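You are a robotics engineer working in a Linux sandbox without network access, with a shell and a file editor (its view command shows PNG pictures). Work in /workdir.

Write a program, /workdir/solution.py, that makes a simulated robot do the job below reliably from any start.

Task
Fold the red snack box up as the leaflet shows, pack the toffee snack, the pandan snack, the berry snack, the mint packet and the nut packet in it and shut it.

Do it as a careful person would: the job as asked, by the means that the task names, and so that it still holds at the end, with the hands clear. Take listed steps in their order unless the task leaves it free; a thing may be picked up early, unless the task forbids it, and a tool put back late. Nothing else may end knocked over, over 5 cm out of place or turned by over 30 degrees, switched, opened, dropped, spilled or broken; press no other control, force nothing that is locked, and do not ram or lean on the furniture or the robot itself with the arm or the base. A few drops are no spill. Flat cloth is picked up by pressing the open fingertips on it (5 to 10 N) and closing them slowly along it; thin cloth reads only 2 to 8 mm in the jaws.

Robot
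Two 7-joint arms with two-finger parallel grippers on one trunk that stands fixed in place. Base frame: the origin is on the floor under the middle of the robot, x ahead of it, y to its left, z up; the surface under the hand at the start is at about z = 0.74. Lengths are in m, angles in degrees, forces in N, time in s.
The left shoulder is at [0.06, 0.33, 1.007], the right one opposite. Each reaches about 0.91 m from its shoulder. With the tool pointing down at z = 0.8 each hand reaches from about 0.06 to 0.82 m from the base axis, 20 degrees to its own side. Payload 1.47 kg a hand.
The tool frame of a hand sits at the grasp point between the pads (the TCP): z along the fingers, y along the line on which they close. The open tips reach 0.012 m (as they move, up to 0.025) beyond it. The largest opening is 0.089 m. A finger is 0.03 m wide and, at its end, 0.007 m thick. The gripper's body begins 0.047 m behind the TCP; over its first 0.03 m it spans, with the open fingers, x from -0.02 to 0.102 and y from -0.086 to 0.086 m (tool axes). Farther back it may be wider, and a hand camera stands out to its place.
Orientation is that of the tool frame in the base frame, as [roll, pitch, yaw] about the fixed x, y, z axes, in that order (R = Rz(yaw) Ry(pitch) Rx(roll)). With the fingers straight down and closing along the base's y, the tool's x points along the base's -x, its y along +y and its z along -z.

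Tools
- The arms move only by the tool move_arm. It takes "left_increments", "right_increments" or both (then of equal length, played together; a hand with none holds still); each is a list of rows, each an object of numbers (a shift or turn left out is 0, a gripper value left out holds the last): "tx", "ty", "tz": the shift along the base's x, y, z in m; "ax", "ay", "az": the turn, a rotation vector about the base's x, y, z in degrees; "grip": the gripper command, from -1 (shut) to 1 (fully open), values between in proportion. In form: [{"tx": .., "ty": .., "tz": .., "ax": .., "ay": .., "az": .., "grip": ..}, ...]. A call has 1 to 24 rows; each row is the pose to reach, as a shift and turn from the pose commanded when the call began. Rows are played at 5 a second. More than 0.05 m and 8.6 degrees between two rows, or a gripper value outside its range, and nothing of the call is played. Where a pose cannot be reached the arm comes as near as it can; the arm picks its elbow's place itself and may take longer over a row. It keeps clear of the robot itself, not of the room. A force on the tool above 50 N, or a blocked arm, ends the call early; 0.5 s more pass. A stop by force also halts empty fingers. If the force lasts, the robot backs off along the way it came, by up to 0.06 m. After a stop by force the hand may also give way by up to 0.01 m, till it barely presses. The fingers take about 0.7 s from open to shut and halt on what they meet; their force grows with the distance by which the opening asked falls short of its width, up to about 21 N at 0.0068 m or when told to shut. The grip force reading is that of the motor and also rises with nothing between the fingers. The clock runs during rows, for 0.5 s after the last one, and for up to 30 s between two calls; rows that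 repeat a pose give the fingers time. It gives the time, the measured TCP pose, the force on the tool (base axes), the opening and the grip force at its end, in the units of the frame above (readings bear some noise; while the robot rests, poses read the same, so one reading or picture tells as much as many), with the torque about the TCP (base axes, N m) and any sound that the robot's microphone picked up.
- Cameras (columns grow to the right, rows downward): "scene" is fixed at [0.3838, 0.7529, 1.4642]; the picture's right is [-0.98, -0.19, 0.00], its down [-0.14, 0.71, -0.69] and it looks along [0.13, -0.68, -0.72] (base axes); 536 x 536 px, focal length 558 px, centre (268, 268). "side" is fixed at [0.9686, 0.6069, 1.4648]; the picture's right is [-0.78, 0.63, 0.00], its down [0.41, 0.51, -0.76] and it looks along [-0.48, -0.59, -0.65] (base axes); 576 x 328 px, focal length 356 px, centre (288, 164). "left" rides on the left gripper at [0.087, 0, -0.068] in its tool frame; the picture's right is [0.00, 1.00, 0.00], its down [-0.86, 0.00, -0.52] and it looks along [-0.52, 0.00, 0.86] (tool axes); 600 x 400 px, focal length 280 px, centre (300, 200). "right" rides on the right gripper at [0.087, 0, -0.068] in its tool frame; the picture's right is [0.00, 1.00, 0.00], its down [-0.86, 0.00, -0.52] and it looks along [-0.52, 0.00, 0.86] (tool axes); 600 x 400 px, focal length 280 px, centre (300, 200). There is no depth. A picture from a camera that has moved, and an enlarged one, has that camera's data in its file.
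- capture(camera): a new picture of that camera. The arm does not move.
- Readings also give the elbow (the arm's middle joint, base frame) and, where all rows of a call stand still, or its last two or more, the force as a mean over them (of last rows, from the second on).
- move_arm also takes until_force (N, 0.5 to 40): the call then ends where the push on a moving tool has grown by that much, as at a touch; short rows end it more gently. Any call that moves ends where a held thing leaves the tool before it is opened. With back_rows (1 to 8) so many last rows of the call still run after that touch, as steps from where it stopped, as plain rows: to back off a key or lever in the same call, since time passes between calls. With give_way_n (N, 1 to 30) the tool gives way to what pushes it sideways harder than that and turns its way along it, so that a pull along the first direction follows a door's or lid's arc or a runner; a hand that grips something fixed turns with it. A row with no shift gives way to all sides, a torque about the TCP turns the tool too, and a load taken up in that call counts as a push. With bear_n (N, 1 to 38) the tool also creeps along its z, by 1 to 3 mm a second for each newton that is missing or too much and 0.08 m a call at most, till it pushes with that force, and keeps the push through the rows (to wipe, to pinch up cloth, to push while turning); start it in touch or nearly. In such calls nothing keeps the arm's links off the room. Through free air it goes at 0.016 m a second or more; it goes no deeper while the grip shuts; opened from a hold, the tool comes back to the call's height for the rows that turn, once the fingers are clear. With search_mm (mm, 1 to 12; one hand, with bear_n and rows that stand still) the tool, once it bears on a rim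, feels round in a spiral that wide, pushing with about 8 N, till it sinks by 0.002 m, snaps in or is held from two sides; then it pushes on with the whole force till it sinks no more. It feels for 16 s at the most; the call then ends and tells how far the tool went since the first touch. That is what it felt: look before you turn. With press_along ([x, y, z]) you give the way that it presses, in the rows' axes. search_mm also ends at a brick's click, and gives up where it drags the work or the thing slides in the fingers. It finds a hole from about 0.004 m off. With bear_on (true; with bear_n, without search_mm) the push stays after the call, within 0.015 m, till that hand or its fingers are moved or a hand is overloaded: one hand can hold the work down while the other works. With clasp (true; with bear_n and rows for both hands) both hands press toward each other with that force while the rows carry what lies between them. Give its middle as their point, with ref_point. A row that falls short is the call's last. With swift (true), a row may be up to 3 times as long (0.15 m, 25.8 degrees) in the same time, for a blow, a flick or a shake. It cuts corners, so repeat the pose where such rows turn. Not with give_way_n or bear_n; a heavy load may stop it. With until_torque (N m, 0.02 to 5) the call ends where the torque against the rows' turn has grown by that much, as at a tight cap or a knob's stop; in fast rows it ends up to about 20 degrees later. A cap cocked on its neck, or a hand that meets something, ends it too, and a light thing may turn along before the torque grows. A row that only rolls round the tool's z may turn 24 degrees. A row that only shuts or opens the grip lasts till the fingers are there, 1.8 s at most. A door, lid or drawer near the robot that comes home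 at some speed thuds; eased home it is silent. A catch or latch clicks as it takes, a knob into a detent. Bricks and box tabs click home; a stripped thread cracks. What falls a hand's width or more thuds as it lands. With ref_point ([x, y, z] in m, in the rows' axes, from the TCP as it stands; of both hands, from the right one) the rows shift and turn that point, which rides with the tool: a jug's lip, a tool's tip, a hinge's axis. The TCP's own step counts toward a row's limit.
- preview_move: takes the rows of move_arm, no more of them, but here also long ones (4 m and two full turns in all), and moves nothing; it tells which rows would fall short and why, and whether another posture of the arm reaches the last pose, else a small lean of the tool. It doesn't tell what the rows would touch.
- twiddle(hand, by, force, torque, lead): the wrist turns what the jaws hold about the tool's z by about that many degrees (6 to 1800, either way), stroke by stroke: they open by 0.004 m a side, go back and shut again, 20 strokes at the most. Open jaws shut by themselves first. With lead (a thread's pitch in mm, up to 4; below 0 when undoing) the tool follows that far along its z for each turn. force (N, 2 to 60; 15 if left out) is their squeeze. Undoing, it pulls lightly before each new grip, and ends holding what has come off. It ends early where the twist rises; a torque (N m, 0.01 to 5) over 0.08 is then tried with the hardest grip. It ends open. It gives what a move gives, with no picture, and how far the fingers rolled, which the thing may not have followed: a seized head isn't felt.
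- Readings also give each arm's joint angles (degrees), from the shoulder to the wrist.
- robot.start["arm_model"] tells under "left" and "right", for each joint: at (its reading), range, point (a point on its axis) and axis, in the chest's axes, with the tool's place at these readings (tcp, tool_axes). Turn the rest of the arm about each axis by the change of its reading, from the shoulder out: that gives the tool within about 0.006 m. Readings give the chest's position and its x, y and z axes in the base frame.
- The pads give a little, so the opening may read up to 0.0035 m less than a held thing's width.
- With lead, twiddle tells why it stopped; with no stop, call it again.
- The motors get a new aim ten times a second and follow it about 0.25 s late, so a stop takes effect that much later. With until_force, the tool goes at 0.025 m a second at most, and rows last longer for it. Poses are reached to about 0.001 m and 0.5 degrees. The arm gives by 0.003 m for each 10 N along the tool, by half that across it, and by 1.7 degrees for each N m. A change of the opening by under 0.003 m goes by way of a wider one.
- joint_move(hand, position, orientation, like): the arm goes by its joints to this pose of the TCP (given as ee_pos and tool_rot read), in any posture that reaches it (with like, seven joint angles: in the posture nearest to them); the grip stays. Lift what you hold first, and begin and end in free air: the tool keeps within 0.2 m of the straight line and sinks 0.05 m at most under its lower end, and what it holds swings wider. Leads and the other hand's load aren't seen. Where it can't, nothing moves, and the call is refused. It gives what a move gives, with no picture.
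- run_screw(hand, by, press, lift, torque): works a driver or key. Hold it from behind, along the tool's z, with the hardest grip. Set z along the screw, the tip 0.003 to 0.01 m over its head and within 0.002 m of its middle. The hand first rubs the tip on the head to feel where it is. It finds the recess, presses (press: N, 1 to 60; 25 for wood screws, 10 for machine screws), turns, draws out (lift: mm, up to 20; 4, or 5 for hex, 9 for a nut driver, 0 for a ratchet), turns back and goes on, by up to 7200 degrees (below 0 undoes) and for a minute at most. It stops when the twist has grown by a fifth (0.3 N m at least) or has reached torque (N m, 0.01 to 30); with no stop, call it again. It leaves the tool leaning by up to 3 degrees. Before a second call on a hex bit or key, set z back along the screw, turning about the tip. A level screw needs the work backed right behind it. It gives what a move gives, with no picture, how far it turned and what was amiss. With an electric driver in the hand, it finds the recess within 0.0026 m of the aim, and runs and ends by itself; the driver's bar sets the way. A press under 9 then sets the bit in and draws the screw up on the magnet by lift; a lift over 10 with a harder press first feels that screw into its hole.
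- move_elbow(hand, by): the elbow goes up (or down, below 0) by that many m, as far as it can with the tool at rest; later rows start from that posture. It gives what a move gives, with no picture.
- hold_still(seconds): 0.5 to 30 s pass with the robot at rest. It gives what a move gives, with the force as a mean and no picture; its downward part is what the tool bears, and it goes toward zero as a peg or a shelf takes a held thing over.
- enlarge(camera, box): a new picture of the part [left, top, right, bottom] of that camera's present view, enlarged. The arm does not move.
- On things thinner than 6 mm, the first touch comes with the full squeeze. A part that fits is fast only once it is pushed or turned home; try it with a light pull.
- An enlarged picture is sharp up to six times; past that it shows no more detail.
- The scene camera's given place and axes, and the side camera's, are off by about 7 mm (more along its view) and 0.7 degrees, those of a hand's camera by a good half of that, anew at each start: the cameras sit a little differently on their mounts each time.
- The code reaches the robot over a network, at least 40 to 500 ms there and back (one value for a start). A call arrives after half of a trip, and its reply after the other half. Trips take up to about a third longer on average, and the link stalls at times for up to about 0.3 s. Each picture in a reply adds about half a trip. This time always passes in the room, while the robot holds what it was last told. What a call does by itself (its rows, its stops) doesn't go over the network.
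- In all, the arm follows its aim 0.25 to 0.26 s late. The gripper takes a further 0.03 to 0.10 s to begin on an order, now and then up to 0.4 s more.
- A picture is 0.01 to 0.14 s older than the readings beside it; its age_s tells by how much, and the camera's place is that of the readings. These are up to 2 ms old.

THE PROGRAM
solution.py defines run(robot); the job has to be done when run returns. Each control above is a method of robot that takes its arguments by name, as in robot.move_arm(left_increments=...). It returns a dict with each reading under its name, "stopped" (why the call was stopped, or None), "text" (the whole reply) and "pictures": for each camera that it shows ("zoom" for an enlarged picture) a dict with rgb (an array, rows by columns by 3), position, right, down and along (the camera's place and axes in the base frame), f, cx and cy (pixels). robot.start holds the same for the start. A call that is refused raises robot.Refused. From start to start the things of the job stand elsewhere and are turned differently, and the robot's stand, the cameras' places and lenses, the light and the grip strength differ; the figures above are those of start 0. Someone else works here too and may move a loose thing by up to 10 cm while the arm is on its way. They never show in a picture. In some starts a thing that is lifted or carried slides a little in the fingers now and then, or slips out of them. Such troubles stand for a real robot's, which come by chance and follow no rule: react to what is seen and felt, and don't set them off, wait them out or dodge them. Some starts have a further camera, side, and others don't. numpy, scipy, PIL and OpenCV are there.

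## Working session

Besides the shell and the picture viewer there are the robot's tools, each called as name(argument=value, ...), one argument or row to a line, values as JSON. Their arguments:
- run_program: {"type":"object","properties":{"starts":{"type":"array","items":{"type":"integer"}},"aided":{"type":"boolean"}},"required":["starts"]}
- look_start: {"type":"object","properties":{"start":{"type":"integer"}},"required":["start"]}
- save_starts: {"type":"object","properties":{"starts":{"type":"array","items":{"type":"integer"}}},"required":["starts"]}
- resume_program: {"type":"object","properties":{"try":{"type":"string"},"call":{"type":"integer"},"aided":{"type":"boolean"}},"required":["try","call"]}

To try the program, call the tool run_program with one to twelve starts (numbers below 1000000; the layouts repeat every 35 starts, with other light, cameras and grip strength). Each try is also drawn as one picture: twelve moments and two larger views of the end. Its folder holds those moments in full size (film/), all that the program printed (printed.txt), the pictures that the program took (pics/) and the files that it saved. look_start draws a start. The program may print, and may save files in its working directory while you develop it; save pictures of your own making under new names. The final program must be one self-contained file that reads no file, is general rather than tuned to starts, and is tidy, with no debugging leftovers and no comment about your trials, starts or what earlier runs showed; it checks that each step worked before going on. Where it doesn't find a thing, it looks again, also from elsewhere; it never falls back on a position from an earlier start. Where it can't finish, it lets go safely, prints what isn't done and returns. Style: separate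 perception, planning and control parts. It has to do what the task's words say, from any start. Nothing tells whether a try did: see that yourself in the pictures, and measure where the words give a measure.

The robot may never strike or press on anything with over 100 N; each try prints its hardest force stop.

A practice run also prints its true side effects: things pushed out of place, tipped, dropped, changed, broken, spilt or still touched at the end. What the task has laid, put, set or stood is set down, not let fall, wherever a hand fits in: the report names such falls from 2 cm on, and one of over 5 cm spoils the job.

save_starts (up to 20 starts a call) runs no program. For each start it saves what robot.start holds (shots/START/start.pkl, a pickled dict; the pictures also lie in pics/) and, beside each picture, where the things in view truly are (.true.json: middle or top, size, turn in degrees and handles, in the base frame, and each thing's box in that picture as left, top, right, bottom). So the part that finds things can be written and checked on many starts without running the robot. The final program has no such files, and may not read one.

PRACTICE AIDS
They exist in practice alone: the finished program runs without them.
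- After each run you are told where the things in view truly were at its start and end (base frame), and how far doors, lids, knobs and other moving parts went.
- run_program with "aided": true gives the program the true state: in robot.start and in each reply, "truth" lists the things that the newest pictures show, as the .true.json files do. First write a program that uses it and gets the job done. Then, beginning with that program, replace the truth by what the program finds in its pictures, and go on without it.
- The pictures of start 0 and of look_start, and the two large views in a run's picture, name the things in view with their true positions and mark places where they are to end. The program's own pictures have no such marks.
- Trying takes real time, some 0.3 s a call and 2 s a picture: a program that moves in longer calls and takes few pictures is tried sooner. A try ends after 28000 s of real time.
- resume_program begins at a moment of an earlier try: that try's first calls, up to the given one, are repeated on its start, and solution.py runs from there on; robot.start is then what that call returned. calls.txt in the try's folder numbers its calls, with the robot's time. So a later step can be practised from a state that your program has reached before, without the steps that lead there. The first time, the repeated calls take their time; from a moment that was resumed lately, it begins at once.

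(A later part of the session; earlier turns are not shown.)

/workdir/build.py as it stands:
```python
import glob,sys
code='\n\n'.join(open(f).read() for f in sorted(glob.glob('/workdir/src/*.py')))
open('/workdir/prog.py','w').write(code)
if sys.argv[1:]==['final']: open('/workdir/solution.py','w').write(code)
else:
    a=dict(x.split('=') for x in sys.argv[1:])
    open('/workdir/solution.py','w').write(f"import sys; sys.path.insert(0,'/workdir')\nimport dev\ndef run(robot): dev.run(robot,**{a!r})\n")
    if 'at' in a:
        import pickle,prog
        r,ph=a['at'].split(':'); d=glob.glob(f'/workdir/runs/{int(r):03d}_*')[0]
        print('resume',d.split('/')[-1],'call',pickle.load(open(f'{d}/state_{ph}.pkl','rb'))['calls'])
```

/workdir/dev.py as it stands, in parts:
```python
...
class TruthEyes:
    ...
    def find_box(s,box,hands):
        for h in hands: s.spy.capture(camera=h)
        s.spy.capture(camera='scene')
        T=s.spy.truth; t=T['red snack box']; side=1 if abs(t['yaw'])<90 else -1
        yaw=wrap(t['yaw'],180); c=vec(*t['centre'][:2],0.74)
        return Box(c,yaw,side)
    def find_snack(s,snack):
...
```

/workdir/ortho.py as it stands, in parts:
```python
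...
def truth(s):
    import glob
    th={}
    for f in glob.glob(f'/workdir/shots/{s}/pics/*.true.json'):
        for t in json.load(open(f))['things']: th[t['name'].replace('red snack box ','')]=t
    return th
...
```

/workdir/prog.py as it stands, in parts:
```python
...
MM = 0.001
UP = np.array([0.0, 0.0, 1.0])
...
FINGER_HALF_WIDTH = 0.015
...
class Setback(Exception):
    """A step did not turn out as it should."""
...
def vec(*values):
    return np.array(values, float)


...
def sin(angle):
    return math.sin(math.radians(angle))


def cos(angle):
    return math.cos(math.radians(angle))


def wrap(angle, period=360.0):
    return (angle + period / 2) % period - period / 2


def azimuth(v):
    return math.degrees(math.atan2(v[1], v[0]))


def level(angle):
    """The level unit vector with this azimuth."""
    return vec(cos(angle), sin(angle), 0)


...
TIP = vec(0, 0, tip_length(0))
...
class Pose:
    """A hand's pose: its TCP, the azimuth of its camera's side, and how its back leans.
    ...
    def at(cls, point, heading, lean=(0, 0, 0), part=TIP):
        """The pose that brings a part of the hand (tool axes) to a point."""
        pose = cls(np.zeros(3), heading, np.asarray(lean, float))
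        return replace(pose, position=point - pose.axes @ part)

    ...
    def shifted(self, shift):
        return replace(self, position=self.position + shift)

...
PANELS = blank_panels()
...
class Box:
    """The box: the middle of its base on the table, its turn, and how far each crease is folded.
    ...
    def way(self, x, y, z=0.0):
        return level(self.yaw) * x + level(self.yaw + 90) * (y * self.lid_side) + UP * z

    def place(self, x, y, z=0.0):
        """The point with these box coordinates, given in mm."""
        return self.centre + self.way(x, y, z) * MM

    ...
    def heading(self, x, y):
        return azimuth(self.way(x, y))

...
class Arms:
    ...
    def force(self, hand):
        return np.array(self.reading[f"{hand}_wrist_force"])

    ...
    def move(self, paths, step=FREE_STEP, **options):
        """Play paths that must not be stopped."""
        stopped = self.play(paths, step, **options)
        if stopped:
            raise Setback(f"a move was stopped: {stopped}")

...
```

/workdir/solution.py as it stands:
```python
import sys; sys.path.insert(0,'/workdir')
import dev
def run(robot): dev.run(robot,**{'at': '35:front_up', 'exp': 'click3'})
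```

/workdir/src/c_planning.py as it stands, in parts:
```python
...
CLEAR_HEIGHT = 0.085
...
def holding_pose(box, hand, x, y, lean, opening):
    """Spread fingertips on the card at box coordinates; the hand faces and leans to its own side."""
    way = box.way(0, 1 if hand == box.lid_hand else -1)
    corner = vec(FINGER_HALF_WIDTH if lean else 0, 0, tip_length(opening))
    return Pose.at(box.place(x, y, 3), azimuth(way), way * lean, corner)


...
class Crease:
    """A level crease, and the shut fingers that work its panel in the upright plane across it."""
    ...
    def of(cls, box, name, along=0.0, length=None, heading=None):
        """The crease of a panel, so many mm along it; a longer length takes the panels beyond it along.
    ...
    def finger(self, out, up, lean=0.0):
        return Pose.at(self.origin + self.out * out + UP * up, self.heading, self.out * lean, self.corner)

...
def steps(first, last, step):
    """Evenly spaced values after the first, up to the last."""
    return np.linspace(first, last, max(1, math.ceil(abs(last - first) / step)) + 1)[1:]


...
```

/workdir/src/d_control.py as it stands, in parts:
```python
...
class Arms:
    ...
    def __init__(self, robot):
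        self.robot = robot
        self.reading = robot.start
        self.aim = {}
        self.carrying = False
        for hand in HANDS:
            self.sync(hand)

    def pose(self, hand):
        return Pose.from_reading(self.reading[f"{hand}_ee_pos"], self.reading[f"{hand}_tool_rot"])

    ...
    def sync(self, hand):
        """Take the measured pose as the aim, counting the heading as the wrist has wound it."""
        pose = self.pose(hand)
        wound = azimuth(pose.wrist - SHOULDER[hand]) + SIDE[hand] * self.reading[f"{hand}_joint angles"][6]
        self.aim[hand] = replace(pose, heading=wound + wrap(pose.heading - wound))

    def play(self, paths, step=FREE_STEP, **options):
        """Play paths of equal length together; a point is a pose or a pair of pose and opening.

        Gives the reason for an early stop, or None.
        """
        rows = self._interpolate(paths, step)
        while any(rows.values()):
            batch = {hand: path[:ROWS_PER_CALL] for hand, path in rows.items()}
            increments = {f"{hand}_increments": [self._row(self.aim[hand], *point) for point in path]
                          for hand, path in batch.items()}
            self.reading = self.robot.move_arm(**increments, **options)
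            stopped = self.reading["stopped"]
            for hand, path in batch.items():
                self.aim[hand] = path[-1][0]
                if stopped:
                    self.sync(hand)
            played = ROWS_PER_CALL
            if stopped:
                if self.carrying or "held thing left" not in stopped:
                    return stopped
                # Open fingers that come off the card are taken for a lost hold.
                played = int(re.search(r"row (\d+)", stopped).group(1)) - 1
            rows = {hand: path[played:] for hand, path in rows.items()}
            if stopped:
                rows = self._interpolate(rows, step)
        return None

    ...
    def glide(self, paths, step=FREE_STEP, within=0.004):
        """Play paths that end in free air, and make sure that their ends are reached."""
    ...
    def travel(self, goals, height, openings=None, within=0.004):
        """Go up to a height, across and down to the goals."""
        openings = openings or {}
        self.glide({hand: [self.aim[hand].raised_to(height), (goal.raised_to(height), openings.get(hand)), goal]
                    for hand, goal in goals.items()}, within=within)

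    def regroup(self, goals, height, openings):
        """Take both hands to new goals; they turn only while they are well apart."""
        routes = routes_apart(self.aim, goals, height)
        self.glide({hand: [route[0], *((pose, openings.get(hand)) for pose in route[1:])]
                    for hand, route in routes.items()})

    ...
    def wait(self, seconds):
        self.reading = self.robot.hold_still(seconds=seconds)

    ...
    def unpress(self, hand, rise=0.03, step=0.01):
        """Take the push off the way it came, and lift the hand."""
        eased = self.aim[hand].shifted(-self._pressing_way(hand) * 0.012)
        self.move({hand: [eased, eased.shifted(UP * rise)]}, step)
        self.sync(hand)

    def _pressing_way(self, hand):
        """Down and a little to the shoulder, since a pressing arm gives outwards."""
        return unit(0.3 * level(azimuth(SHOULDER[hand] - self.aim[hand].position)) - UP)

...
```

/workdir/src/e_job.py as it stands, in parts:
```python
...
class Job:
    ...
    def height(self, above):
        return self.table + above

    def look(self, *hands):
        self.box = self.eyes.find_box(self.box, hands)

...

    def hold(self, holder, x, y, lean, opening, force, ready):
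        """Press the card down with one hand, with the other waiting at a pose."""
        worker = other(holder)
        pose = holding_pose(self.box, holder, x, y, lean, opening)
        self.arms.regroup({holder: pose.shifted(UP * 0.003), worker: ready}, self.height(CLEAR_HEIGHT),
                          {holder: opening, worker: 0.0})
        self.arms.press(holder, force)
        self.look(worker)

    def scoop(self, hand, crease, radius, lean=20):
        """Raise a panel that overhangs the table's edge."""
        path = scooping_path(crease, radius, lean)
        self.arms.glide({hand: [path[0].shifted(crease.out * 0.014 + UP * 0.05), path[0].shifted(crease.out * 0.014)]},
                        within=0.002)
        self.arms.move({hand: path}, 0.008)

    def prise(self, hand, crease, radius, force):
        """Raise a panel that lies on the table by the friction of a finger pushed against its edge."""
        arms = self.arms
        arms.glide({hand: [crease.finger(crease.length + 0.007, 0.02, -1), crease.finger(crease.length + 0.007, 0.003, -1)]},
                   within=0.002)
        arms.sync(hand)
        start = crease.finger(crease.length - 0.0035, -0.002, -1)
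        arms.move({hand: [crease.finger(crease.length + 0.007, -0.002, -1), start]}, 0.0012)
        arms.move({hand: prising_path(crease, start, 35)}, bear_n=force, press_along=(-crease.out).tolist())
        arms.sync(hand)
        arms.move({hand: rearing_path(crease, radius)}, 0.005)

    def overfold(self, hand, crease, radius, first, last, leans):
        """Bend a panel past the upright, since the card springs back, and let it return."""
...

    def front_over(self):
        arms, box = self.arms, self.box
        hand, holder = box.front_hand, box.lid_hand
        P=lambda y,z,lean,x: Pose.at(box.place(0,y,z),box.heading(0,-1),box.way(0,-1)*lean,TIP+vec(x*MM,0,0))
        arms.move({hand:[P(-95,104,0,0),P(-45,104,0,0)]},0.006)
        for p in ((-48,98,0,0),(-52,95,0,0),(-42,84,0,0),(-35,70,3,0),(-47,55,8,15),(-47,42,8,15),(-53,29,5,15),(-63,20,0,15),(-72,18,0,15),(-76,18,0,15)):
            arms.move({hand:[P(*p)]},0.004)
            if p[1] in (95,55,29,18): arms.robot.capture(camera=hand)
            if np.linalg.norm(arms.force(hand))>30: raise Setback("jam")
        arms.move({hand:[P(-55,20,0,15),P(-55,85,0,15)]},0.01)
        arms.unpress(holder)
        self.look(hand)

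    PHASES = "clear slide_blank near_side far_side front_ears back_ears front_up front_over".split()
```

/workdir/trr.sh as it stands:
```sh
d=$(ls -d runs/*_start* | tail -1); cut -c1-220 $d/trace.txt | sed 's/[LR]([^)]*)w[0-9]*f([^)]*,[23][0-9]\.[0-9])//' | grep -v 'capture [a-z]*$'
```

View /workdir/start0/pics/000_scene.png

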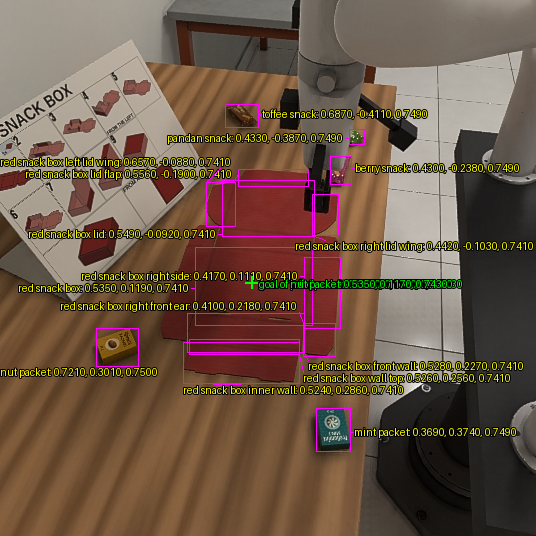

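```bash
cd /workdir; ls runs/042_start3/pics runs/038_start3/pics runs/037_start3/pics; cat runs/042_start3/trace.txt; cat runs/038_start3/trace.txt; cat sheet.py
```

```text
runs/037_start3/pics:
142_right.json
142_right.png
154_right.json
154_right.png
155_scene.json
155_scene.png

runs/038_start3/pics:
158_right.json
158_right.png
160_zoom.json
160_zoom.png
169_right.json
169_right.png
171_right.json
171_right.png
173_scene.json
173_scene.png

runs/042_start3/pics:
173_right.json
173_right.png
175_right.json
175_right.png
176_scene.json
176_scene.png
127  t262 L(2,19,7.5)w52f(-2.0,0.4,25.7) R(3,-60,15.8)f(-4.1,8.1,9.7) I=120 T=57 F=90 rfe=90 rs=89 ls=89
128  t263 L(2,19,7.4)w52f(-2.2,-0.9,24.9) R(4,-60,13.9)f(-8.7,8.0,19.5) I=107 F=90 T=70
129  t264 L(2,19,7.4)w52f(-0.8,-0.4,24.7) R(5,-60,13.6)f(-10.1,10.6,26.0) I=107 F=90 T=70
130  t266 L(2,19,7.4)w52f(-1.4,-0.1,24.6) R(6,-59,12.3)f(-9.3,11.9,31.1) I=107 F=90 T=70
131  t267 L(2,19,7.4)w52f(-0.3,-1.9,24.5) R(7,-59,12.2)f(-11.3,12.5,35.3) I=107 F=90 T=70
132  t268 L(2,19,7.5)w52f(-0.9,-2.1,24.7) R(7,-59,12.1)f(-12.7,14.5,39.8) I=107 F=90 T=70
133  capture right
134  t272 L(2,18,7.7)w52f(-1.4,-0.1,26.7) R(3,-45,27.7)f(-0.6,-3.9,0.5) I=91 T=50 F=86
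135  capture right
136  capture scene
118  t250 L(2,20,7.4)w52f(-2.4,1.5,26.4) R(1,-54,29.2)f(0.2,4.2,-1.0) T=54 I=115 F=90 rfe=90 lfe=90 rs=89
119  t253 L(2,20,7.4)w52f(-3.1,1.3,26.8) R(2,-54,31.3)f(-1.5,2.3,3.1) I=104 T=52 F=88
120  t254 L(2,19,7.4)w52f(-1.0,0.8,26.5) R(2,-58,29.6)f(-2.1,7.7,-1.1) T=48 I=120 F=90
121  capture right
122  enlarge scene
123  t257 L(2,19,7.5)w52f(-2.2,-0.2,26.1) R(3,-60,28.3)f(-1.6,6.6,3.8) T=53 I=121 F=90
124  t258 L(2,20,7.5)w52f(-2.1,-0.4,24.9) R(4,-59,22.7)f(0.1,4.0,3.5) I=121 T=54 F=90
125  t259 L(2,20,7.5)w52f(-1.8,-0.7,25.6) R(3,-59,19.6)f(0.3,2.9,2.5) I=121 T=55 F=90
126  t260 L(2,20,7.5)w52f(-2.5,0.2,25.6) R(3,-60,16.9)f(1.6,4.3,2.7) I=121 T=55 F=90
127  t262 L(2,20,7.5)w52f(-1.5,-0.5,26.2) R(3,-60,15.4)f(-2.0,5.3,6.9) I=120 F=90 T=56
128  t263 L(2,20,7.5)w52f(-2.3,-0.4,25.5) R(4,-59,14.4)f(-2.7,5.1,10.8) I=117 F=90 T=58
129  t264 L(2,19,7.5)w52f(-1.1,-0.4,25.9) R(5,-58,13.0)f(-1.9,6.2,13.1) I=114 F=90 T=60
130  t265 L(2,19,7.5)w52f(-1.8,-0.7,25.6) R(5,-57,11.8)f(-3.3,5.7,16.2) I=109 F=90 T=64
131  capture right
132  t268 L(2,19,7.4)w52f(-4.3,1.3,28.0) R(3,-45,26.9)f(1.1,-1.7,1.5) I=97 T=46 F=86
133  capture right
134  capture scene
import sys,glob
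import os
if os.path.exists("/workdir/pics/a.jpg"): os.remove("/workdir/pics/a.jpg")
from PIL import Image,ImageDraw
# sheet.py cols scale files...
cols=int(sys.argv[1]); sc=float(sys.argv[2]); fs=sys.argv[3:]
ims=[Image.open(f).convert('RGB') for f in fs]
ims=[i.resize((int(i.width*sc),int(i.height*sc)),Image.LANCZOS) for i in ims]
w=max(i.width for i in ims); h=max(i.height for i in ims)
im=Image.new('RGB',(w*cols,h*((len(ims)+cols-1)//cols)))
for k,(i,f) in enumerate(zip(ims,fs)):
    ImageDraw.Draw(i).text((3,3),f.split('/')[-1][:-4],fill='yellow'); im.paste(i,((k%cols)*w,(k//cols)*h))
im.save('/workdir/pics/a.jpg',quality=90); print(im.size)
```

```bash
cd /workdir; python sheet.py 2 1.3 runs/042_start3/pics/173_right.png runs/042_start3/pics/175_right.png runs/038_start3/pics/158_right.png runs/038_start3/pics/160_zoom.png; cat runs/042_start3/printed.txt | head -20; python - <<'E'
import json
for l in open('/workdir/runs/042_start3/truth.jsonl'):
    c,t=json.loads(l)
    if c==133:
        for x in t: print(x)
E
```

```text
(1560, 1392)
{'name': 'red snack box', 'centre': [0.435, -0.081, 0.741], 'size': [0.183, 0.163, 0.003], 'yaw': 1.0, 'tilt': 0, 'foot_top_z': [0.74, 0.743]}
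{'name': 'toffee snack', 'centre': [0.658, -0.36, 0.749], 'size': [0.1, 0.038, 0.018], 'yaw': -89.0, 'tilt': 0, 'foot_top_z': [0.74, 0.758]}
{'name': 'red snack box inside', 'top': [0.435, -0.079, 0.743], 'size': [0.156, 0.126], 'yaw': 1.0}
{'name': 'pandan snack', 'centre': [0.501, -0.43, 0.749], 'size': [0.1, 0.038, 0.018], 'yaw': -90.0, 'tilt': 0, 'foot_top_z': [0.74, 0.758]}
{'name': 'berry snack', 'centre': [0.667, -0.256, 0.749], 'size': [0.1, 0.038, 0.018], 'yaw': 157.0, 'tilt': 0, 'foot_top_z': [0.74, 0.758]}
{'name': 'mint packet', 'centre': [0.499, 0.465, 0.749], 'size': [0.04, 0.055, 0.018], 'yaw': 154.0, 'tilt': 0, 'foot_top_z': [0.74, 0.758]}
{'name': 'nut packet', 'centre': [0.58, 0.44, 0.75], 'size': [0.04, 0.055, 0.02], 'yaw': 95.0, 'tilt': 0, 'foot_top_z': [0.74, 0.76]}
{'name': 'red snack box inner wall', 'centre': [0.436, -0.155, 0.771], 'handles': [[0.436, -0.154, 0.753]], 'moves': 'turns', 'axis': [-1.0, -0.02, 0.0], 'pivot': [0.436, -0.157, 0.797], 'now': 106.9, 'shut_open': [90.0, 0.0]}
{'name': 'red snack box front wall', 'centre': [0.437, -0.163, 0.768], 'moves': 'turns', 'axis': [-1.0, -0.02, 0.0], 'pivot': [0.437, -0.163, 0.741], 'now': 89.7, 'shut_open': [90.0, 0.0]}
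{'name': 'red snack box wall top', 'centre': [0.436, -0.16, 0.796], 'moves': 'turns', 'axis': [-1.0, -0.02, 0.0], 'pivot': [0.437, -0.163, 0.794], 'now': 70.1, 'shut_open': [90.0, 0.0]}
{'name': 'red snack box right front ear', 'centre': [0.499, -0.159, 0.768], 'handles': [[0.476, -0.159, 0.765]], 'moves': 'turns', 'axis': [-0.02, 0.0, -1.0], 'pivot': [0.528, -0.158, 0.769], 'now': 89.6, 'shut_open': [90.0, 0.0]}
{'name': 'red snack box right back ear', 'centre': [0.497, 0.001, 0.768], 'handles': [[0.474, 0.003, 0.765]], 'moves': 'turns', 'axis': [0.02, 0.0, 1.0], 'pivot': [0.526, -0.001, 0.769], 'now': 84.5, 'shut_open': [90.0, 0.0]}
{'name': 'red snack box left back ear', 'centre': [0.371, -0.001, 0.768], 'handles': [[0.394, 0.002, 0.758]], 'moves': 'turns', 'axis': [0.02, 0.0, -1.0], 'pivot': [0.342, -0.005, 0.769], 'now': 83.5, 'shut_open': [90.0, 0.0]}
{'name': 'red snack box back wall', 'centre': [0.433, 0.027, 0.742], 'moves': 'turns', 'axis': [1.0, 0.02, 0.0], 'pivot': [0.434, 0.0, 0.741], 'now': 0.2, 'shut_open': [90.0, 0.0]}
{'name': 'red snack box right side', 'centre': [0.527, -0.08, 0.768], 'moves': 'turns', 'axis': [0.02, -1.0, 0.0], 'pivot': [0.527, -0.08, 0.741], 'now': 89.0, 'shut_open': [90.0, 0.0]}
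{'name': 'red snack box left side', 'centre': [0.343, -0.083, 0.768], 'moves': 'turns', 'axis': [-0.02, 1.0, 0.0], 'pivot': [0.344, -0.083, 0.741], 'now': 89.0, 'shut_open': [90.0, 0.0]}
```

View /workdir/pics/a.jpg

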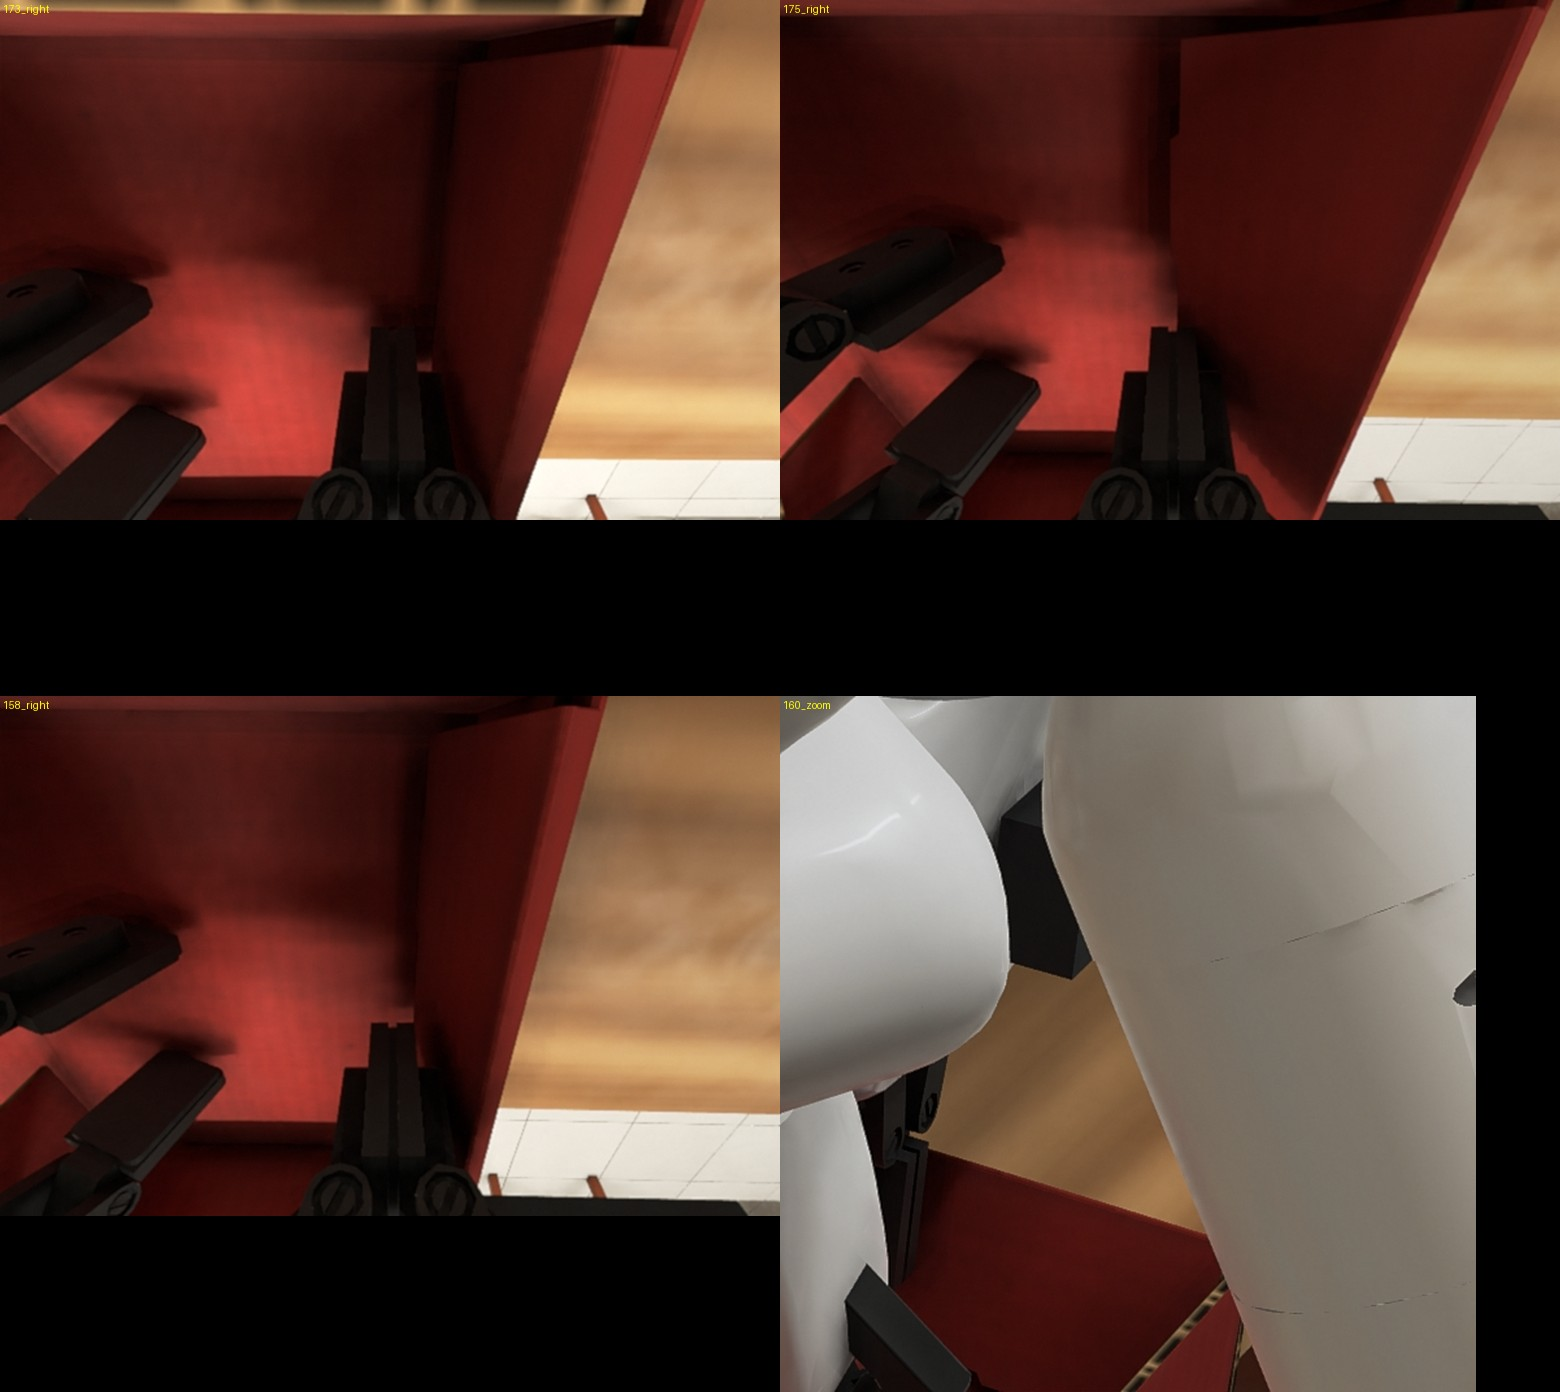

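```bash
cd /workdir; cat >> exps.py <<'E'
def click4(job,spy):
    arms, box = job.arms, job.box; spy.watch='F T I'.split(); spy.calls=126
    hand, holder = box.front_hand, box.lid_hand
    Q=lambda y,z,l=0: Pose.at(box.place(0,y,z),box.heading(1,0),box.way(0,1)*l)
    arms.aim[hand]=Q(-65,13)
    for y,z,l in ((-66,18,4),(-70,18,4),(-73,18,4),(-73,13,4),(-73,9,4),(-74,5,4),(-74,1,4),(-75,-3,4),(-75,-7,4),(-76,-11,4)):
        arms.move({hand:[Q(y,z,l)]},0.002)
        if np.linalg.norm(arms.force(hand))>40 or 'click' in arms.reading['text']: break
    print(arms.reading['text'])
    spy.capture(camera=hand)
    arms.move({hand:[Q(-62,22),Q(-45,25)]},0.005)
    spy.capture(camera=hand)
E
python build.py at=35:front_up exp=click4
```

```text
resume 035_start3 call 106
```

resume_program(
  try="038_start3",
  call=126,
  aided=true,
)

```text
start 3: the program ran to its end; ended at 276 s after 13 calls; force stops 0; side effects: snack box is still touched; picture: runs/043_start3/film.png
truly, at the start (base frame, m): red snack box middle [0.57, -0.011, 0.741], turned 8.0 degrees; toffee snack middle [0.435, -0.213, 0.749], turned -6.0 degrees; red snack box inside top [0.57, -0.009, 0.743], turned 8.0 degrees; pandan snack middle [0.514, -0.358, 0.749], turned -91.0 degrees; berry snack middle [0.667, -0.256, 0.749], turned 157.0 degrees; mint packet middle [0.499, 0.465, 0.749], turned 154.0 degrees; nut packet middle [0.58, 0.44, 0.75], turned 95.0 degrees; red snack box left front ear middle [0.469, -0.134, 0.741], turned to -0.0 degrees (shut 90.0, open 0.0); red snack box left lid wing middle [0.432, 0.186, 0.741], turned to 0.0 degrees (shut 90.0, open 0.0); red snack box left back ear middle [0.437, 0.079, 0.741], turned to 0.0 degrees (shut 90.0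, open 0.0); red snack box left side middle [0.453, -0.028, 0.741], turned to 0.0 degrees (shut 90.0, open 0.0); red snack box wall top middle [0.59, -0.147, 0.741], turned to -0.0 degrees (shut 90.0, open 0.0); red snack box inner wall middle [0.595, -0.176, 0.741], turned to -0.0 degrees (shut 90.0, open 0.0); red snack box front wall middle [0.586, -0.118, 0.741], turned to -0.0 degrees (shut 90.0, open 0.0); red snack box lid middle [0.539, 0.198, 0.741], turned to 0.0 degrees (shut 90.0, open 0.0); red snack box back wall middle [0.554, 0.097, 0.741], turned to -0.0 degrees (shut 90.0, open 0.0)
truly, at the end (base frame, m): red snack box middle [0.435, -0.083, 0.741], turned 1.0 degrees; toffee snack middle [0.658, -0.36, 0.749], turned -89.0 degrees; red snack box inside top [0.435, -0.081, 0.743], turned 1.0 degrees; pandan snack middle [0.501, -0.43, 0.749], turned -90.0 degrees; berry snack middle [0.667, -0.256, 0.749], turned 157.0 degrees; mint packet middle [0.499, 0.465, 0.749], turned 154.0 degrees; nut packet middle [0.58, 0.44, 0.75], turned 95.0 degrees; red snack box wall top middle [0.436, -0.162, 0.795], turned to 79.2 degrees (shut 90.0, open 0.0); red snack box inner wall middle [0.436, -0.158, 0.77], turned to 99.9 degrees (shut 90.0, open 0.0); red snack box front wall middle [0.436, -0.165, 0.768], turned to 89.6 degrees (shut 90.0, open 0.0); red snack box right front ear middle [0.499, -0.161, 0.768], turned to 89.6 degrees (shut 90.0, open 0.0); red snack box right back ear middle [0.497, -0.001, 0.768], turned to 84.5 degrees (shut 90.0, open 0.0); red snack box left back ear middle [0.372, -0.002, 0.768], turned to 83.5 degrees (shut 90.0, open 0.0); red snack box back wall middle [0.434, 0.025, 0.742], turned to 0.2 degrees (shut 90.0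, open 0.0); red snack box right side middle [0.527, -0.082, 0.768], turned to 89.1 degrees (shut 90.0, open 0.0); red snack box left side middle [0.343, -0.084, 0.768], turned to 89.1 degrees (shut 90.0, open 0.0)
truly, parts that move: red snack box left front ear turns from 90 (shut) to 0 (open) degrees: -0 at the start, -0 to -0 on the way, -0 at the end; red snack box left lid wing turns from 90 (shut) to 0 (open) degrees: 0 at the start, 0 to 0 on the way, 0 at the end; red snack box left back ear turns from 90 (shut) to 0 (open) degrees: 0 at the start, 0 to 83.5 on the way, 83.5 at the end; red snack box left side turns from 90 (shut) to 0 (open) degrees: 0 at the start, 0 to 89.1 on the way, 89.1 at the end; red snack box wall top turns from 90 (shut) to 0 (open) degrees: -0 at the start, -0 to 80.7 on the way, 79.2 at the end; red snack box inner wall turns from 90 (shut) to 0 (open) degrees: -0 at the start, -0 to 121.8 on the way, 99.9 at the end; red snack box front wall turns from 90 (shut) to 0 (open) degrees: -0 at the start, -0 to 90.6 on the way, 89.6 at the end; red snack box lid turns from 90 (shut) to 0 (open) degrees: 0 at the start, 0 to 0 on the way, 0 at the end
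t: 271.9
left_ee_pos: [0.4355, -0.0549, 0.7684]
left_tool_rot: [179.2, 21.0, 90.5]
left_wrist_force: [-1.6, -3.7, 25.1]
left_still pressing with: 25
left_moment: [0.02, 0.1, 0.21]
left_grip_width: 0.0517
left_grasp_force: 6.1
left_joint angles: [3.5, 32.0, 37.7, 126.4, -9.5, 14.3, 134.1]
left_elbow: [0.2468, 0.2849, 1.2337]
right_ee_pos: [0.442, -0.1399, 0.772]
right_tool_rot: [175.6, -1.2, 1.4]
right_wrist_force: [-7.2, 11.1, 24.1]
right_moment: [-0.75, -0.12, -0.12]
right_grip_width: 0.0
right_grasp_force: 22.4
right_joint angles: [50.0, 14.5, -21.5, 137.2, 1.8, 30.3, 26.1]
right_elbow: [0.1536, -0.2497, 1.2793]
right joints allow a turn about the tool's z of: [190.0, -240.0]
chest position: [-0.0009, 0.0003, 1.0068]
chest axes: [[1.0, 0.0, 0.0009], [0.0, 1.0, -0.0003], [-0.0009, 0.0003, 1.0]]
heard: click, click
```

```bash
cd /workdir; sh trr.sh
```

```text
127  t262  R(2,-61,18.9)f(0.5,6.9,-3.7) I=121 T=56 F=90 rfe=90 rs=89 ls=89
128  t263  R(2,-62,19.0)f(-0.6,9.1,-2.4) I=122 T=57 F=91
129  t264  R(2,-64,19.0)f(0.2,12.1,-5.1) box[0.435, -0.083, 0.741]1/0 I=121 T=58 F=91
130  t266  R(2,-64,18.8)f(-1.9,9.1,4.9) I=120 T=59 F=90
131  t267  R(3,-64,14.9)f(-2.5,8.5,5.3) I=120 F=90 T=60
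132  t268  R(4,-64,14.0)f(-3.9,11.9,10.7) I=119 F=90 T=60
133  t269  R(5,-64,11.7)f(-6.6,9.3,17.9) I=108 F=90 T=72
134  t271  R(5,-64,10.3)f(-8.4,10.0,21.6) I=99 F=90 T=80
135  t272  R(7,-62,7.8)f(-7.0,11.2,24.1) heard=click, click *click I=98 F=90 T=81 | heard: click, click
137  t275  R(3,-46,25.9)f(-0.2,-4.9,-1.6) T=79 I=100 F=90
```

```bash
cd /workdir
cat runs/035_start3/trace.txt | tail -32 | cut -c1-200; echo; cat runs/037_start3/trace.txt | cut -c1-200; echo; cat runs/036_start3/trace.txt | cut -c1-200
```

```text
97 back_ears.ears.unpress t213 R(5,-35,50.6)w70
98 hold.regroup.glide t216 L(2,20,8.5)w50 R(-86,-221,79.0)
99 hold.press.stay t218 L(3,20,7.5)w53f(-4.1,2.7,28.4)
100 front_up.hold.look capture right
101 front_up.hold.look capture scene
102 front_up.scoop.glide t221 L(2,20,7.5)w53f(-3.8,2.1,28.2) R(-88,-212,-33.1)
103 front_up.scoop.glide t222 L(2,20,7.5)w53f(-3.5,3.7,27.3) R(-82,-211,-30.9)
104 front_up.scoop t227 L(2,20,7.5)w53f(-4.9,2.4,29.5) R(-82,-139,82.3)f(-0.3,-2.0,-1.5) I=7 rs=80 T=8 F=57
105 front_up.scoop t228 L(2,20,7.5)w53f(-3.6,3.6,28.4) R(-82,-128,88.0)f(-0.4,-1.8,-0.2) lfe=84 F=65
106 front_up t230 L(2,20,7.5)w53f(-3.8,2.8,28.1) R(3,-114,95.6) I=5 T=6 F=76 rfe=86
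107 front_over t234 L(2,20,7.5)w53f(-3.4,1.5,26.7) R(3,-42,106.7)f(0.6,-1.7,3.3) I=12 T=14 F=91 rfe=94
108 front_over t235 L(2,20,7.5)w53f(-3.5,2.6,28.4) R(3,-44,105.1)f(-2.6,1.2,9.5) I=15 T=18 F=88 rfe=89
109 front_over t236 L(2,20,7.5)w53f(-4.5,2.8,27.6) R(3,-47,101.7)f(-0.2,0.8,6.7) T=32 F=79 rfe=87
110 front_over capture right
111 front_over t238 L(2,20,7.5)w53f(-3.2,2.5,27.6) R(3,-39,87.8)f(0.1,0.5,3.3) T=58 F=73 rfe=85
112 front_over t240 L(2,20,7.5)w53f(-3.2,2.4,28.5) R(3,-31,75.4)f(-1.0,0.6,5.9) T=72 rfe=89
113 front_over t242 L(2,20,7.5)w53f(-3.8,1.8,27.6) R(4,-28,65.0)f(-0.0,3.5,8.5) I=35 T=63 F=77 rfe=94 rs=83
114 front_over capture right
115 front_over t244 L(2,20,7.5)w53f(-3.3,2.0,27.6) R(4,-28,50.9)f(-0.3,3.2,7.9) I=41 T=74 rfe=89 lfe=89 rs=90
116 front_over t245 L(2,20,7.5)w53f(-3.7,1.3,28.5) R(4,-31,39.0)f(-2.8,4.8,9.8) I=90 T=40 F=81
117 front_over capture right
118 front_over t248 L(2,20,7.8)w53f(-1.7,2.8,28.1) R(5,-36,32.8)f(-0.4,8.7,12.8) I=111 T=27 F=85
119 front_over t250 L(2,20,7.6)w53f(-2.7,0.6,25.4) R(2,-53,20.1)f(-0.2,3.1,-0.5) I=108 T=62 F=89
120 front_over capture right
121 front_over t251 L(2,19,7.6)w53f(-2.9,0.7,25.8) R(2,-58,19.6)f(1.8,2.6,-0.2) I=113 T=64
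122 front_over capture right
123 front_over t254 L(2,19,7.6)w53f(-2.2,1.9,26.8) R(2,-40,85.7) I=62 rs=87 ls=88 T=39 F=49 rfe=85
124 front_over.unpress t256 L(1,21,15.6)w50 STOP stopped in row 5 (left hand): the held thing left the tool; the commanded pose i
125 front_over.unpress t258 L(1,19,50.6)w50f(0.6,2.9,-3.4) R(3,-40,87.3)f(0.5,-2.5,3.6)
126 front_over.look capture right
127 front_over.look capture scene
128  capture scene

107  t234 L(1,20,7.3)w53f(-4.1,3.2,28.3) R(2,-43,107.2)f(-0.3,-0.8,3.2) I=12 T=14 rs=79 F=91 rfe=94
108  capture right
109  t235 L(1,20,7.3)w53f(-4.1,1.3,28.9) R(3,-40,102.8)f(-1.0,0.8,8.0) I=15 T=25 rs=79 F=85 rfe=88
110  t237 L(1,20,7.3)w53f(-3.9,2.2,27.5) R(3,-31,88.4)f(-2.4,1.0,4.1) I=15 T=51 rs=79 F=80 rfe=87
111  t239 L(1,20,7.3)w53f(-4.0,2.1,28.8) R(4,-24,75.2)f(-0.3,1.5,5.9) I=19 T=64 F=79 rs=81 rfe=90
112  t240 L(1,20,7.3)w53f(-3.8,2.6,29.1) R(3,-22,61.8)f(0.9,1.8,4.3) I=45 T=56 F=80 rs=83 rfe=89
113  t242 L(2,20,7.3)w53f(-3.9,1.6,28.3) R(3,-22,49.5)f(1.1,1.9,4.4) I=57 T=56 F=81 rfe=88 rs=86 lfe=88
114  t244 L(2,20,7.5)w53f(-1.6,1.7,26.7) R(4,-29,36.2)f(0.7,2.0,4.9) I=78 T=52 F=84 rfe=89 rs=88
115  t246 L(2,20,7.5)w53f(-1.8,1.8,26.4) R(5,-41,27.2)f(-0.9,-0.5,6.3) I=98 T=52 F=87 rfe=89 rs=89
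116  t247 L(2,20,7.3)w52f(-2.2,1.6,27.1) R(3,-53,20.4)f(1.7,3.9,-0.9) I=113 T=56 F=90 rfe=90 rs=89
117  t248 L(2,20,7.3)w52f(-2.6,0.2,26.8) R(4,-58,16.3)f(-1.4,6.0,2.7) I=120 T=59 F=90 rfe=90 rs=89
118  t251 L(2,20,7.3)w53f(-4.6,2.2,26.4) R(2,-39,87.1) I=63 rs=87 ls=88 T=31 F=49 rfe=85
119  capture right
120  capture scene

122  capture right I=113 T=64 F=90 rfe=90 lfe=90 rs=90
123  t253 L(2,19,7.4)w52f(-2.9,0.9,24.1) R(2,-59,17.7)f(0.8,3.6,1.8) I=113 T=67 F=90
124  t254 L(2,19,7.5)w52f(-2.8,-0.8,26.1) R(3,-59,15.0)f(-1.3,6.1,3.0) I=113 F=90 T=67
125  t255 L(2,19,7.5)w52f(-2.6,-0.1,24.8) R(3,-59,14.3)f(-1.3,9.8,4.4) I=113 F=90 T=67
126  t256 L(2,19,7.5)w52f(-2.5,-0.5,25.9) R(4,-59,12.2)f(-1.4,11.2,4.9) I=113 F=90 T=67
127  capture right
128  t258 L(2,19,7.8)w52f(-2.1,2.0,25.5) R(3,-46,10.6)f(-0.9,-5.6,-0.4) I=101 F=89 T=62
129  capture right
130  capture scene
```

```bash
cd /workdir; python - <<'E'
import re
p='src/d_control.py'; s=open(p).read()
s=s.replace("""        self.carrying = False
        for hand""","""        self.carrying = False
        self.clicks = 0
        for hand""")
s=s.replace("self.reading = self.robot.move_arm(**increments, **options)","self._take(self.robot.move_arm(**increments, **options))")
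s=s.replace("self.reading = self.robot.hold_still(seconds=seconds)","self._take(self.robot.hold_still(seconds=seconds))")
s=s.replace("""    def _pressing_way(self, hand):""","""    def _take(self, reading):
        self.reading = reading
        self.clicks += str(reading.get("heard")).count("click")

    def _pressing_way(self, hand):""")
open(p,'w').write(s)

p='src/c_planning.py'; s=open(p).read()
s+='''

def rolling_path(box):
    """Catch the raised front's free edge under the fingers' end and lead it round and down into the tray.

    Led so, the front wall stays short of the upright and leaves the ears where they are.
    """
    heading, out = box.heading(0, -1), box.way(0, -1)
    middle = [(-95, 104, 0), (-45, 104, 0), (-45, 96, 0), (-35, 84, 0), (-28, 70, 3)]
    corner = [(-41, 55, 8), (-41, 42, 8), (-48, 29, 5), (-61, 20, 0), (-72, 17, 0), (-74, 28, 0)]
    return ([Pose.at(box.place(0, y, z), heading, out * lean) for y, z, lean in middle]
            + [Pose.at(box.place(0, y, z), heading, out * lean, TIP + vec(FINGER_HALF_WIDTH, 0, 0))
               for y, z, lean in corner])


def locking_pose(box, y, z, lean=4):
    """Shut fingers inside the front: one's back bears on the inner wall, its joint on the wall top."""
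    return Pose.at(box.place(0, y, z), box.heading(1, 0), box.way(0, 1) * lean)


def hoisting_path(crease, last):
    """From the table up the arc of a long panel's edge, which rides up the finger as it goes."""
    path = []
    for angle in [0, 0.5, 1, 2, 3, 4.5, *steps(4.5, last, 2.5)]:
        depth, push = (np.interp(angle, [6, 20], span) for span in ([0.002, 0.02], [0.005, 0.0]))
        path.append(crease.finger(crease.length * cos(angle) - push, crease.length * sin(angle) - depth, -1))
    return path


def rocking_path(box, hand, y, lean, opening, first):
    """The holding pose for a place on the lid, swung down about the back wall's crease from an angle."""
    flat = holding_pose(box, hand, 0, y, lean, opening)
    radius = (y + 28 - PANELS["back wall"].crease[1]) * MM
    return [flat.shifted(box.way(0, cos(angle) - 1, sin(angle)) * radius + UP * 0.003) for angle in [first, *steps(first, 0, 4)]]
'''
open(p,'w').write(s)

p='src/e_job.py'; s=open(p).read()
i=s.index("    def front_over(self):")
s=s[:i]+'''    def front_over(self):
        arms, box = self.arms, self.box
        hand, holder = box.front_hand, box.lid_hand
        arms.move({hand: rolling_path(box)}, 0.005)
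        arms.move({hand: [locking_pose(box, -59, 28, 0)]})
        arms.move({hand: [locking_pose(box, -66, 20), locking_pose(box, -73, 18), locking_pose(box, -74, 6)]}, 0.003)
        clicks = arms.clicks
        for z in range(2, -20, -4):
            arms.move({hand: [locking_pose(box, -75, z)]}, 0.002)
            if arms.force(hand)[2] > 32:
                break
        arms.move({hand: [locking_pose(box, -62, 22), locking_pose(box, -45, 25), locking_pose(box, -45, 85)]}, 0.01)
        arms.unpress(holder)
        if arms.clicks == clicks:
            raise Setback("the tabs do not click home")

    def back_wall(self):
        arms = self.arms
        hand, holder = self.box.lid_hand, self.box.front_hand
        crease = lambda: Crease.of(self.box, "back wall", length=0.2515)
        self.hold(holder, 0, 0, 10, 0.06, 25, crease().finger(0.26, CLEAR_HEIGHT))
        self.meet_edge(hand, crease())
        path = hoisting_path(crease(), 102)
        arms.move({hand: path[:1]}, 0.0012)
        arms.move({hand: path})
        arms.wait(3)
        arms.move({hand: path[:-26:-2]})
        arms.glide({hand: [crease().finger(0.26, 0.17)]})
        arms.unpress(holder)

    def meet_edge(self, hand, crease):
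        arms = self.arms
        beside = lambda height: crease.finger(crease.length + 0.007, height, -1)
        arms.glide({hand: [beside(0.02), beside(0.003)]}, within=0.002)
        arms.sync(hand)
        arms.move({hand: [beside(-0.002)]}, 0.0012)

    def lay_back(self):
        arms = self.arms
        hand = self.box.front_hand
        path = rocking_path(self.box, hand, 200, 20, 0.05, 70)
        arms.travel({hand: path[0]}, self.height(0.14), {hand: 0.05})
        arms.move({hand: path})
        self.look(hand)

    def near_wing(self):
        hand, holder = self.box.lid_hand, self.box.front_hand
        crease = lambda: Crease.of(self.box, "near wing", 10, heading=self.box.heading(0, 1))
        self.hold(holder, 30, 205, 20, 0.05, 20, crease().finger(0.06, CLEAR_HEIGHT, 20), True)
        self.scoop(hand, crease(), 0.032)
        self.overfold(hand, crease(), 0.032, 70, 170, (20, 20))
        self.arms.unpress(holder, 0.01)

    def far_wing(self):
        hand, holder = self.box.lid_hand, self.box.front_hand
        crease = lambda: Crease.of(self.box, "far wing")
        self.hold(holder, -15, 220, 20, 0.05, 32, crease().finger(0.052, CLEAR_HEIGHT), True)
        self.prise(hand, crease(), 0.034, 14)
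        self.overfold(hand, crease(), 0.034, 80, 165, (0, 10))
        self.arms.unpress(holder, 0.01)

    def flap(self):
        hand, holder = self.box.lid_hand, self.box.front_hand
        crease = lambda: Crease.of(self.box, "flap")
        self.hold(holder, 0, 180, 20, 0.05, 33, crease().finger(0.053, CLEAR_HEIGHT), True)
        self.prise(hand, crease(), 0.034, 16)
        self.overfold(hand, crease(), 0.034, 80, 180, (0, 0))
        self.arms.unpress(holder, 0.01)

    def stand_up(self):
        arms, box = self.arms, self.box
        hand = box.front_hand
        at = lambda y, z: Pose.at(box.place(0, y, z), box.heading(0, -1))
        arms.glide({box.lid_hand: [Pose.at(box.place(0, 340, 220), box.heading(0, 1))]})
        arms.glide({hand: [(at(200, 110), 0.0), at(110, 125)]})
        arms.move({hand: [at(45, 125), at(-30, 110)]}, 0.008)
        arms.wait(1)
        self.look(hand)

    PHASES = "clear slide_blank near_side far_side front_ears back_ears front_up front_over back_wall lay_back near_wing far_wing flap stand_up".split()
'''
s=s.replace('''    def hold(self, holder, x, y, lean, opening, force, ready):''','''    def hold(self, holder, x, y, lean, opening, force, ready, near=False):''')
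s=s.replace('''        self.arms.regroup({holder: pose.shifted(UP * 0.003), worker: ready}, self.height(CLEAR_HEIGHT),
                          {holder: opening, worker: 0.0})
''','''        if near:
            self.arms.glide({holder: [(pose.shifted(UP * 0.012), opening), pose.shifted(UP * 0.003)]})
            aside = self.box.way(0, 1) * 0.07
            self.arms.glide({worker: [self.arms.aim[worker].shifted(aside), (ready.shifted(aside), 0.0), ready]})
        else:
            self.arms.regroup({holder: pose.shifted(UP * 0.003), worker: ready}, self.height(CLEAR_HEIGHT),
                              {holder: opening, worker: 0.0})
''')
s=s.replace('''        arms.glide({hand: [crease.finger(crease.length + 0.007, 0.02, -1), crease.finger(crease.length + 0.007, 0.003, -1)]},
                   within=0.002)
        arms.sync(hand)
        start = crease.finger(crease.length - 0.0035, -0.002, -1)
        arms.move({hand: [crease.finger(crease.length + 0.007, -0.002, -1), start]}, 0.0012)
''','''        self.meet_edge(hand, crease)
        start = crease.finger(crease.length - 0.0035, -0.002, -1)
        arms.move({hand: [start]}, 0.0012)
''')
open(p,'w').write(s)

p='dev.py'; s=open(p).read()
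s=s.replace('''        return Box(c,yaw,side)''','''        if t['tilt']>5:
            b=T['back wall']; yaw=wrap(azimuth(b['axis']),180); side=box.lid_side
            c=vec(*b['pivot'][:2],0.74)-level(yaw+90)*side*0.0815
        return Box(c,yaw,side)''')
open(p,'w').write(s)
E
python build.py at=35:front_up to=lay_back
```

```text
resume 035_start3 call 106
```

resume_program(
  try="035_start3",
  call=106,
  aided=true,
)

```text
start 3: the program ran to its end; ended at 260 s after 13 calls; force stops 0; side effects: none; picture: runs/044_start3/film.png
truly, at the start (base frame, m): red snack box middle [0.57, -0.011, 0.741], turned 8.0 degrees; toffee snack middle [0.435, -0.213, 0.749], turned -6.0 degrees; red snack box inside top [0.57, -0.009, 0.743], turned 8.0 degrees; pandan snack middle [0.514, -0.358, 0.749], turned -91.0 degrees; berry snack middle [0.667, -0.256, 0.749], turned 157.0 degrees; mint packet middle [0.499, 0.465, 0.749], turned 154.0 degrees; nut packet middle [0.58, 0.44, 0.75], turned 95.0 degrees; red snack box left front ear middle [0.469, -0.134, 0.741], turned to -0.0 degrees (shut 90.0, open 0.0); red snack box left lid wing middle [0.432, 0.186, 0.741], turned to 0.0 degrees (shut 90.0, open 0.0); red snack box left back ear middle [0.437, 0.079, 0.741], turned to 0.0 degrees (shut 90.0, open 0.0); red snack box left side middle [0.453, -0.028, 0.741], turned to 0.0 degrees (shut 90.0, open 0.0); red snack box wall top middle [0.59, -0.147, 0.741], turned to -0.0 degrees (shut 90.0, open 0.0); red snack box inner wall middle [0.595, -0.176, 0.741], turned to -0.0 degrees (shut 90.0, open 0.0); red snack box front wall middle [0.586, -0.118, 0.741], turned to -0.0 degrees (shut 90.0, open 0.0); red snack box lid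 middle [0.539, 0.198, 0.741], turned to 0.0 degrees (shut 90.0, open 0.0); red snack box back wall middle [0.554, 0.097, 0.741], turned to -0.0 degrees (shut 90.0, open 0.0)
truly, at the end (base frame, m): red snack box middle [0.434, -0.08, 0.741], turned 1.0 degrees; toffee snack middle [0.658, -0.36, 0.749], turned -89.0 degrees; red snack box inside top [0.434, -0.078, 0.743], turned 1.0 degrees; pandan snack middle [0.501, -0.43, 0.749], turned -90.0 degrees; berry snack middle [0.667, -0.256, 0.749], turned 157.0 degrees; mint packet middle [0.499, 0.465, 0.749], turned 154.0 degrees; nut packet middle [0.58, 0.44, 0.75], turned 95.0 degrees; red snack box left back ear middle [0.366, 0.001, 0.772], turned to 83.5 degrees (shut 90.0, open 0.0); red snack box right back ear middle [0.501, 0.002, 0.773], turned to 84.5 degrees (shut 90.0, open 0.0); red snack box back wall middle [0.433, 0.029, 0.742], turned to 0.0 degrees (shut 90.0, open 0.0); red snack box wall top middle [0.436, -0.201, 0.781], turned to 0.4 degrees (shut 90.0, open 0.0); red snack box left side middle [0.339, -0.081, 0.768], turned to 81.1 degrees (shut 90.0, open 0.0); red snack box front wall middle [0.436, -0.18, 0.76], turned to 44.7 degrees (shut 90.0, open 0.0); red snack box inner wall middle [0.436, -0.222, 0.802], turned to -0.3 degrees (shut 90.0, open 0.0); red snack box right side middle [0.531, -0.078, 0.768], turned to 79.3 degrees (shut 90.0, open 0.0); red snack box right front ear middle [0.504, -0.163, 0.773], turned to 78.6 degrees (shut 90.0, open 0.0)
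truly, parts that move: red snack box left front ear turns from 90 (shut) to 0 (open) degrees: -0 at the start, -0 to 81.6 on the way, 81.6 at the end; red snack box left lid wing turns from 90 (shut) to 0 (open) degrees: 0 at the start, 0 to 0 on the way, 0 at the end; red snack box left back ear turns from 90 (shut) to 0 (open) degrees: 0 at the start, 0 to 83.5 on the way, 83.5 at the end; red snack box left side turns from 90 (shut) to 0 (open) degrees: 0 at the start, 0 to 81.3 on the way, 81.1 at the end; red snack box wall top turns from 90 (shut) to 0 (open) degrees: -0 at the start, -0 to 5.7 on the way, 0.4 at the end; red snack box inner wall turns from 90 (shut) to 0 (open) degrees: -0 at the start, -0.3 to 4.8 on the way, -0.3 at the end; red snack box front wall turns from 90 (shut) to 0 (open) degrees: -0 at the start, -0 to 76.3 on the way, 44.7 at the end; red snack box lid turns from 90 (shut) to 0 (open) degrees: 0 at the start, 0 to 0 on the way, 0 at the end
SETBACK in front_over the tabs do not click home
```

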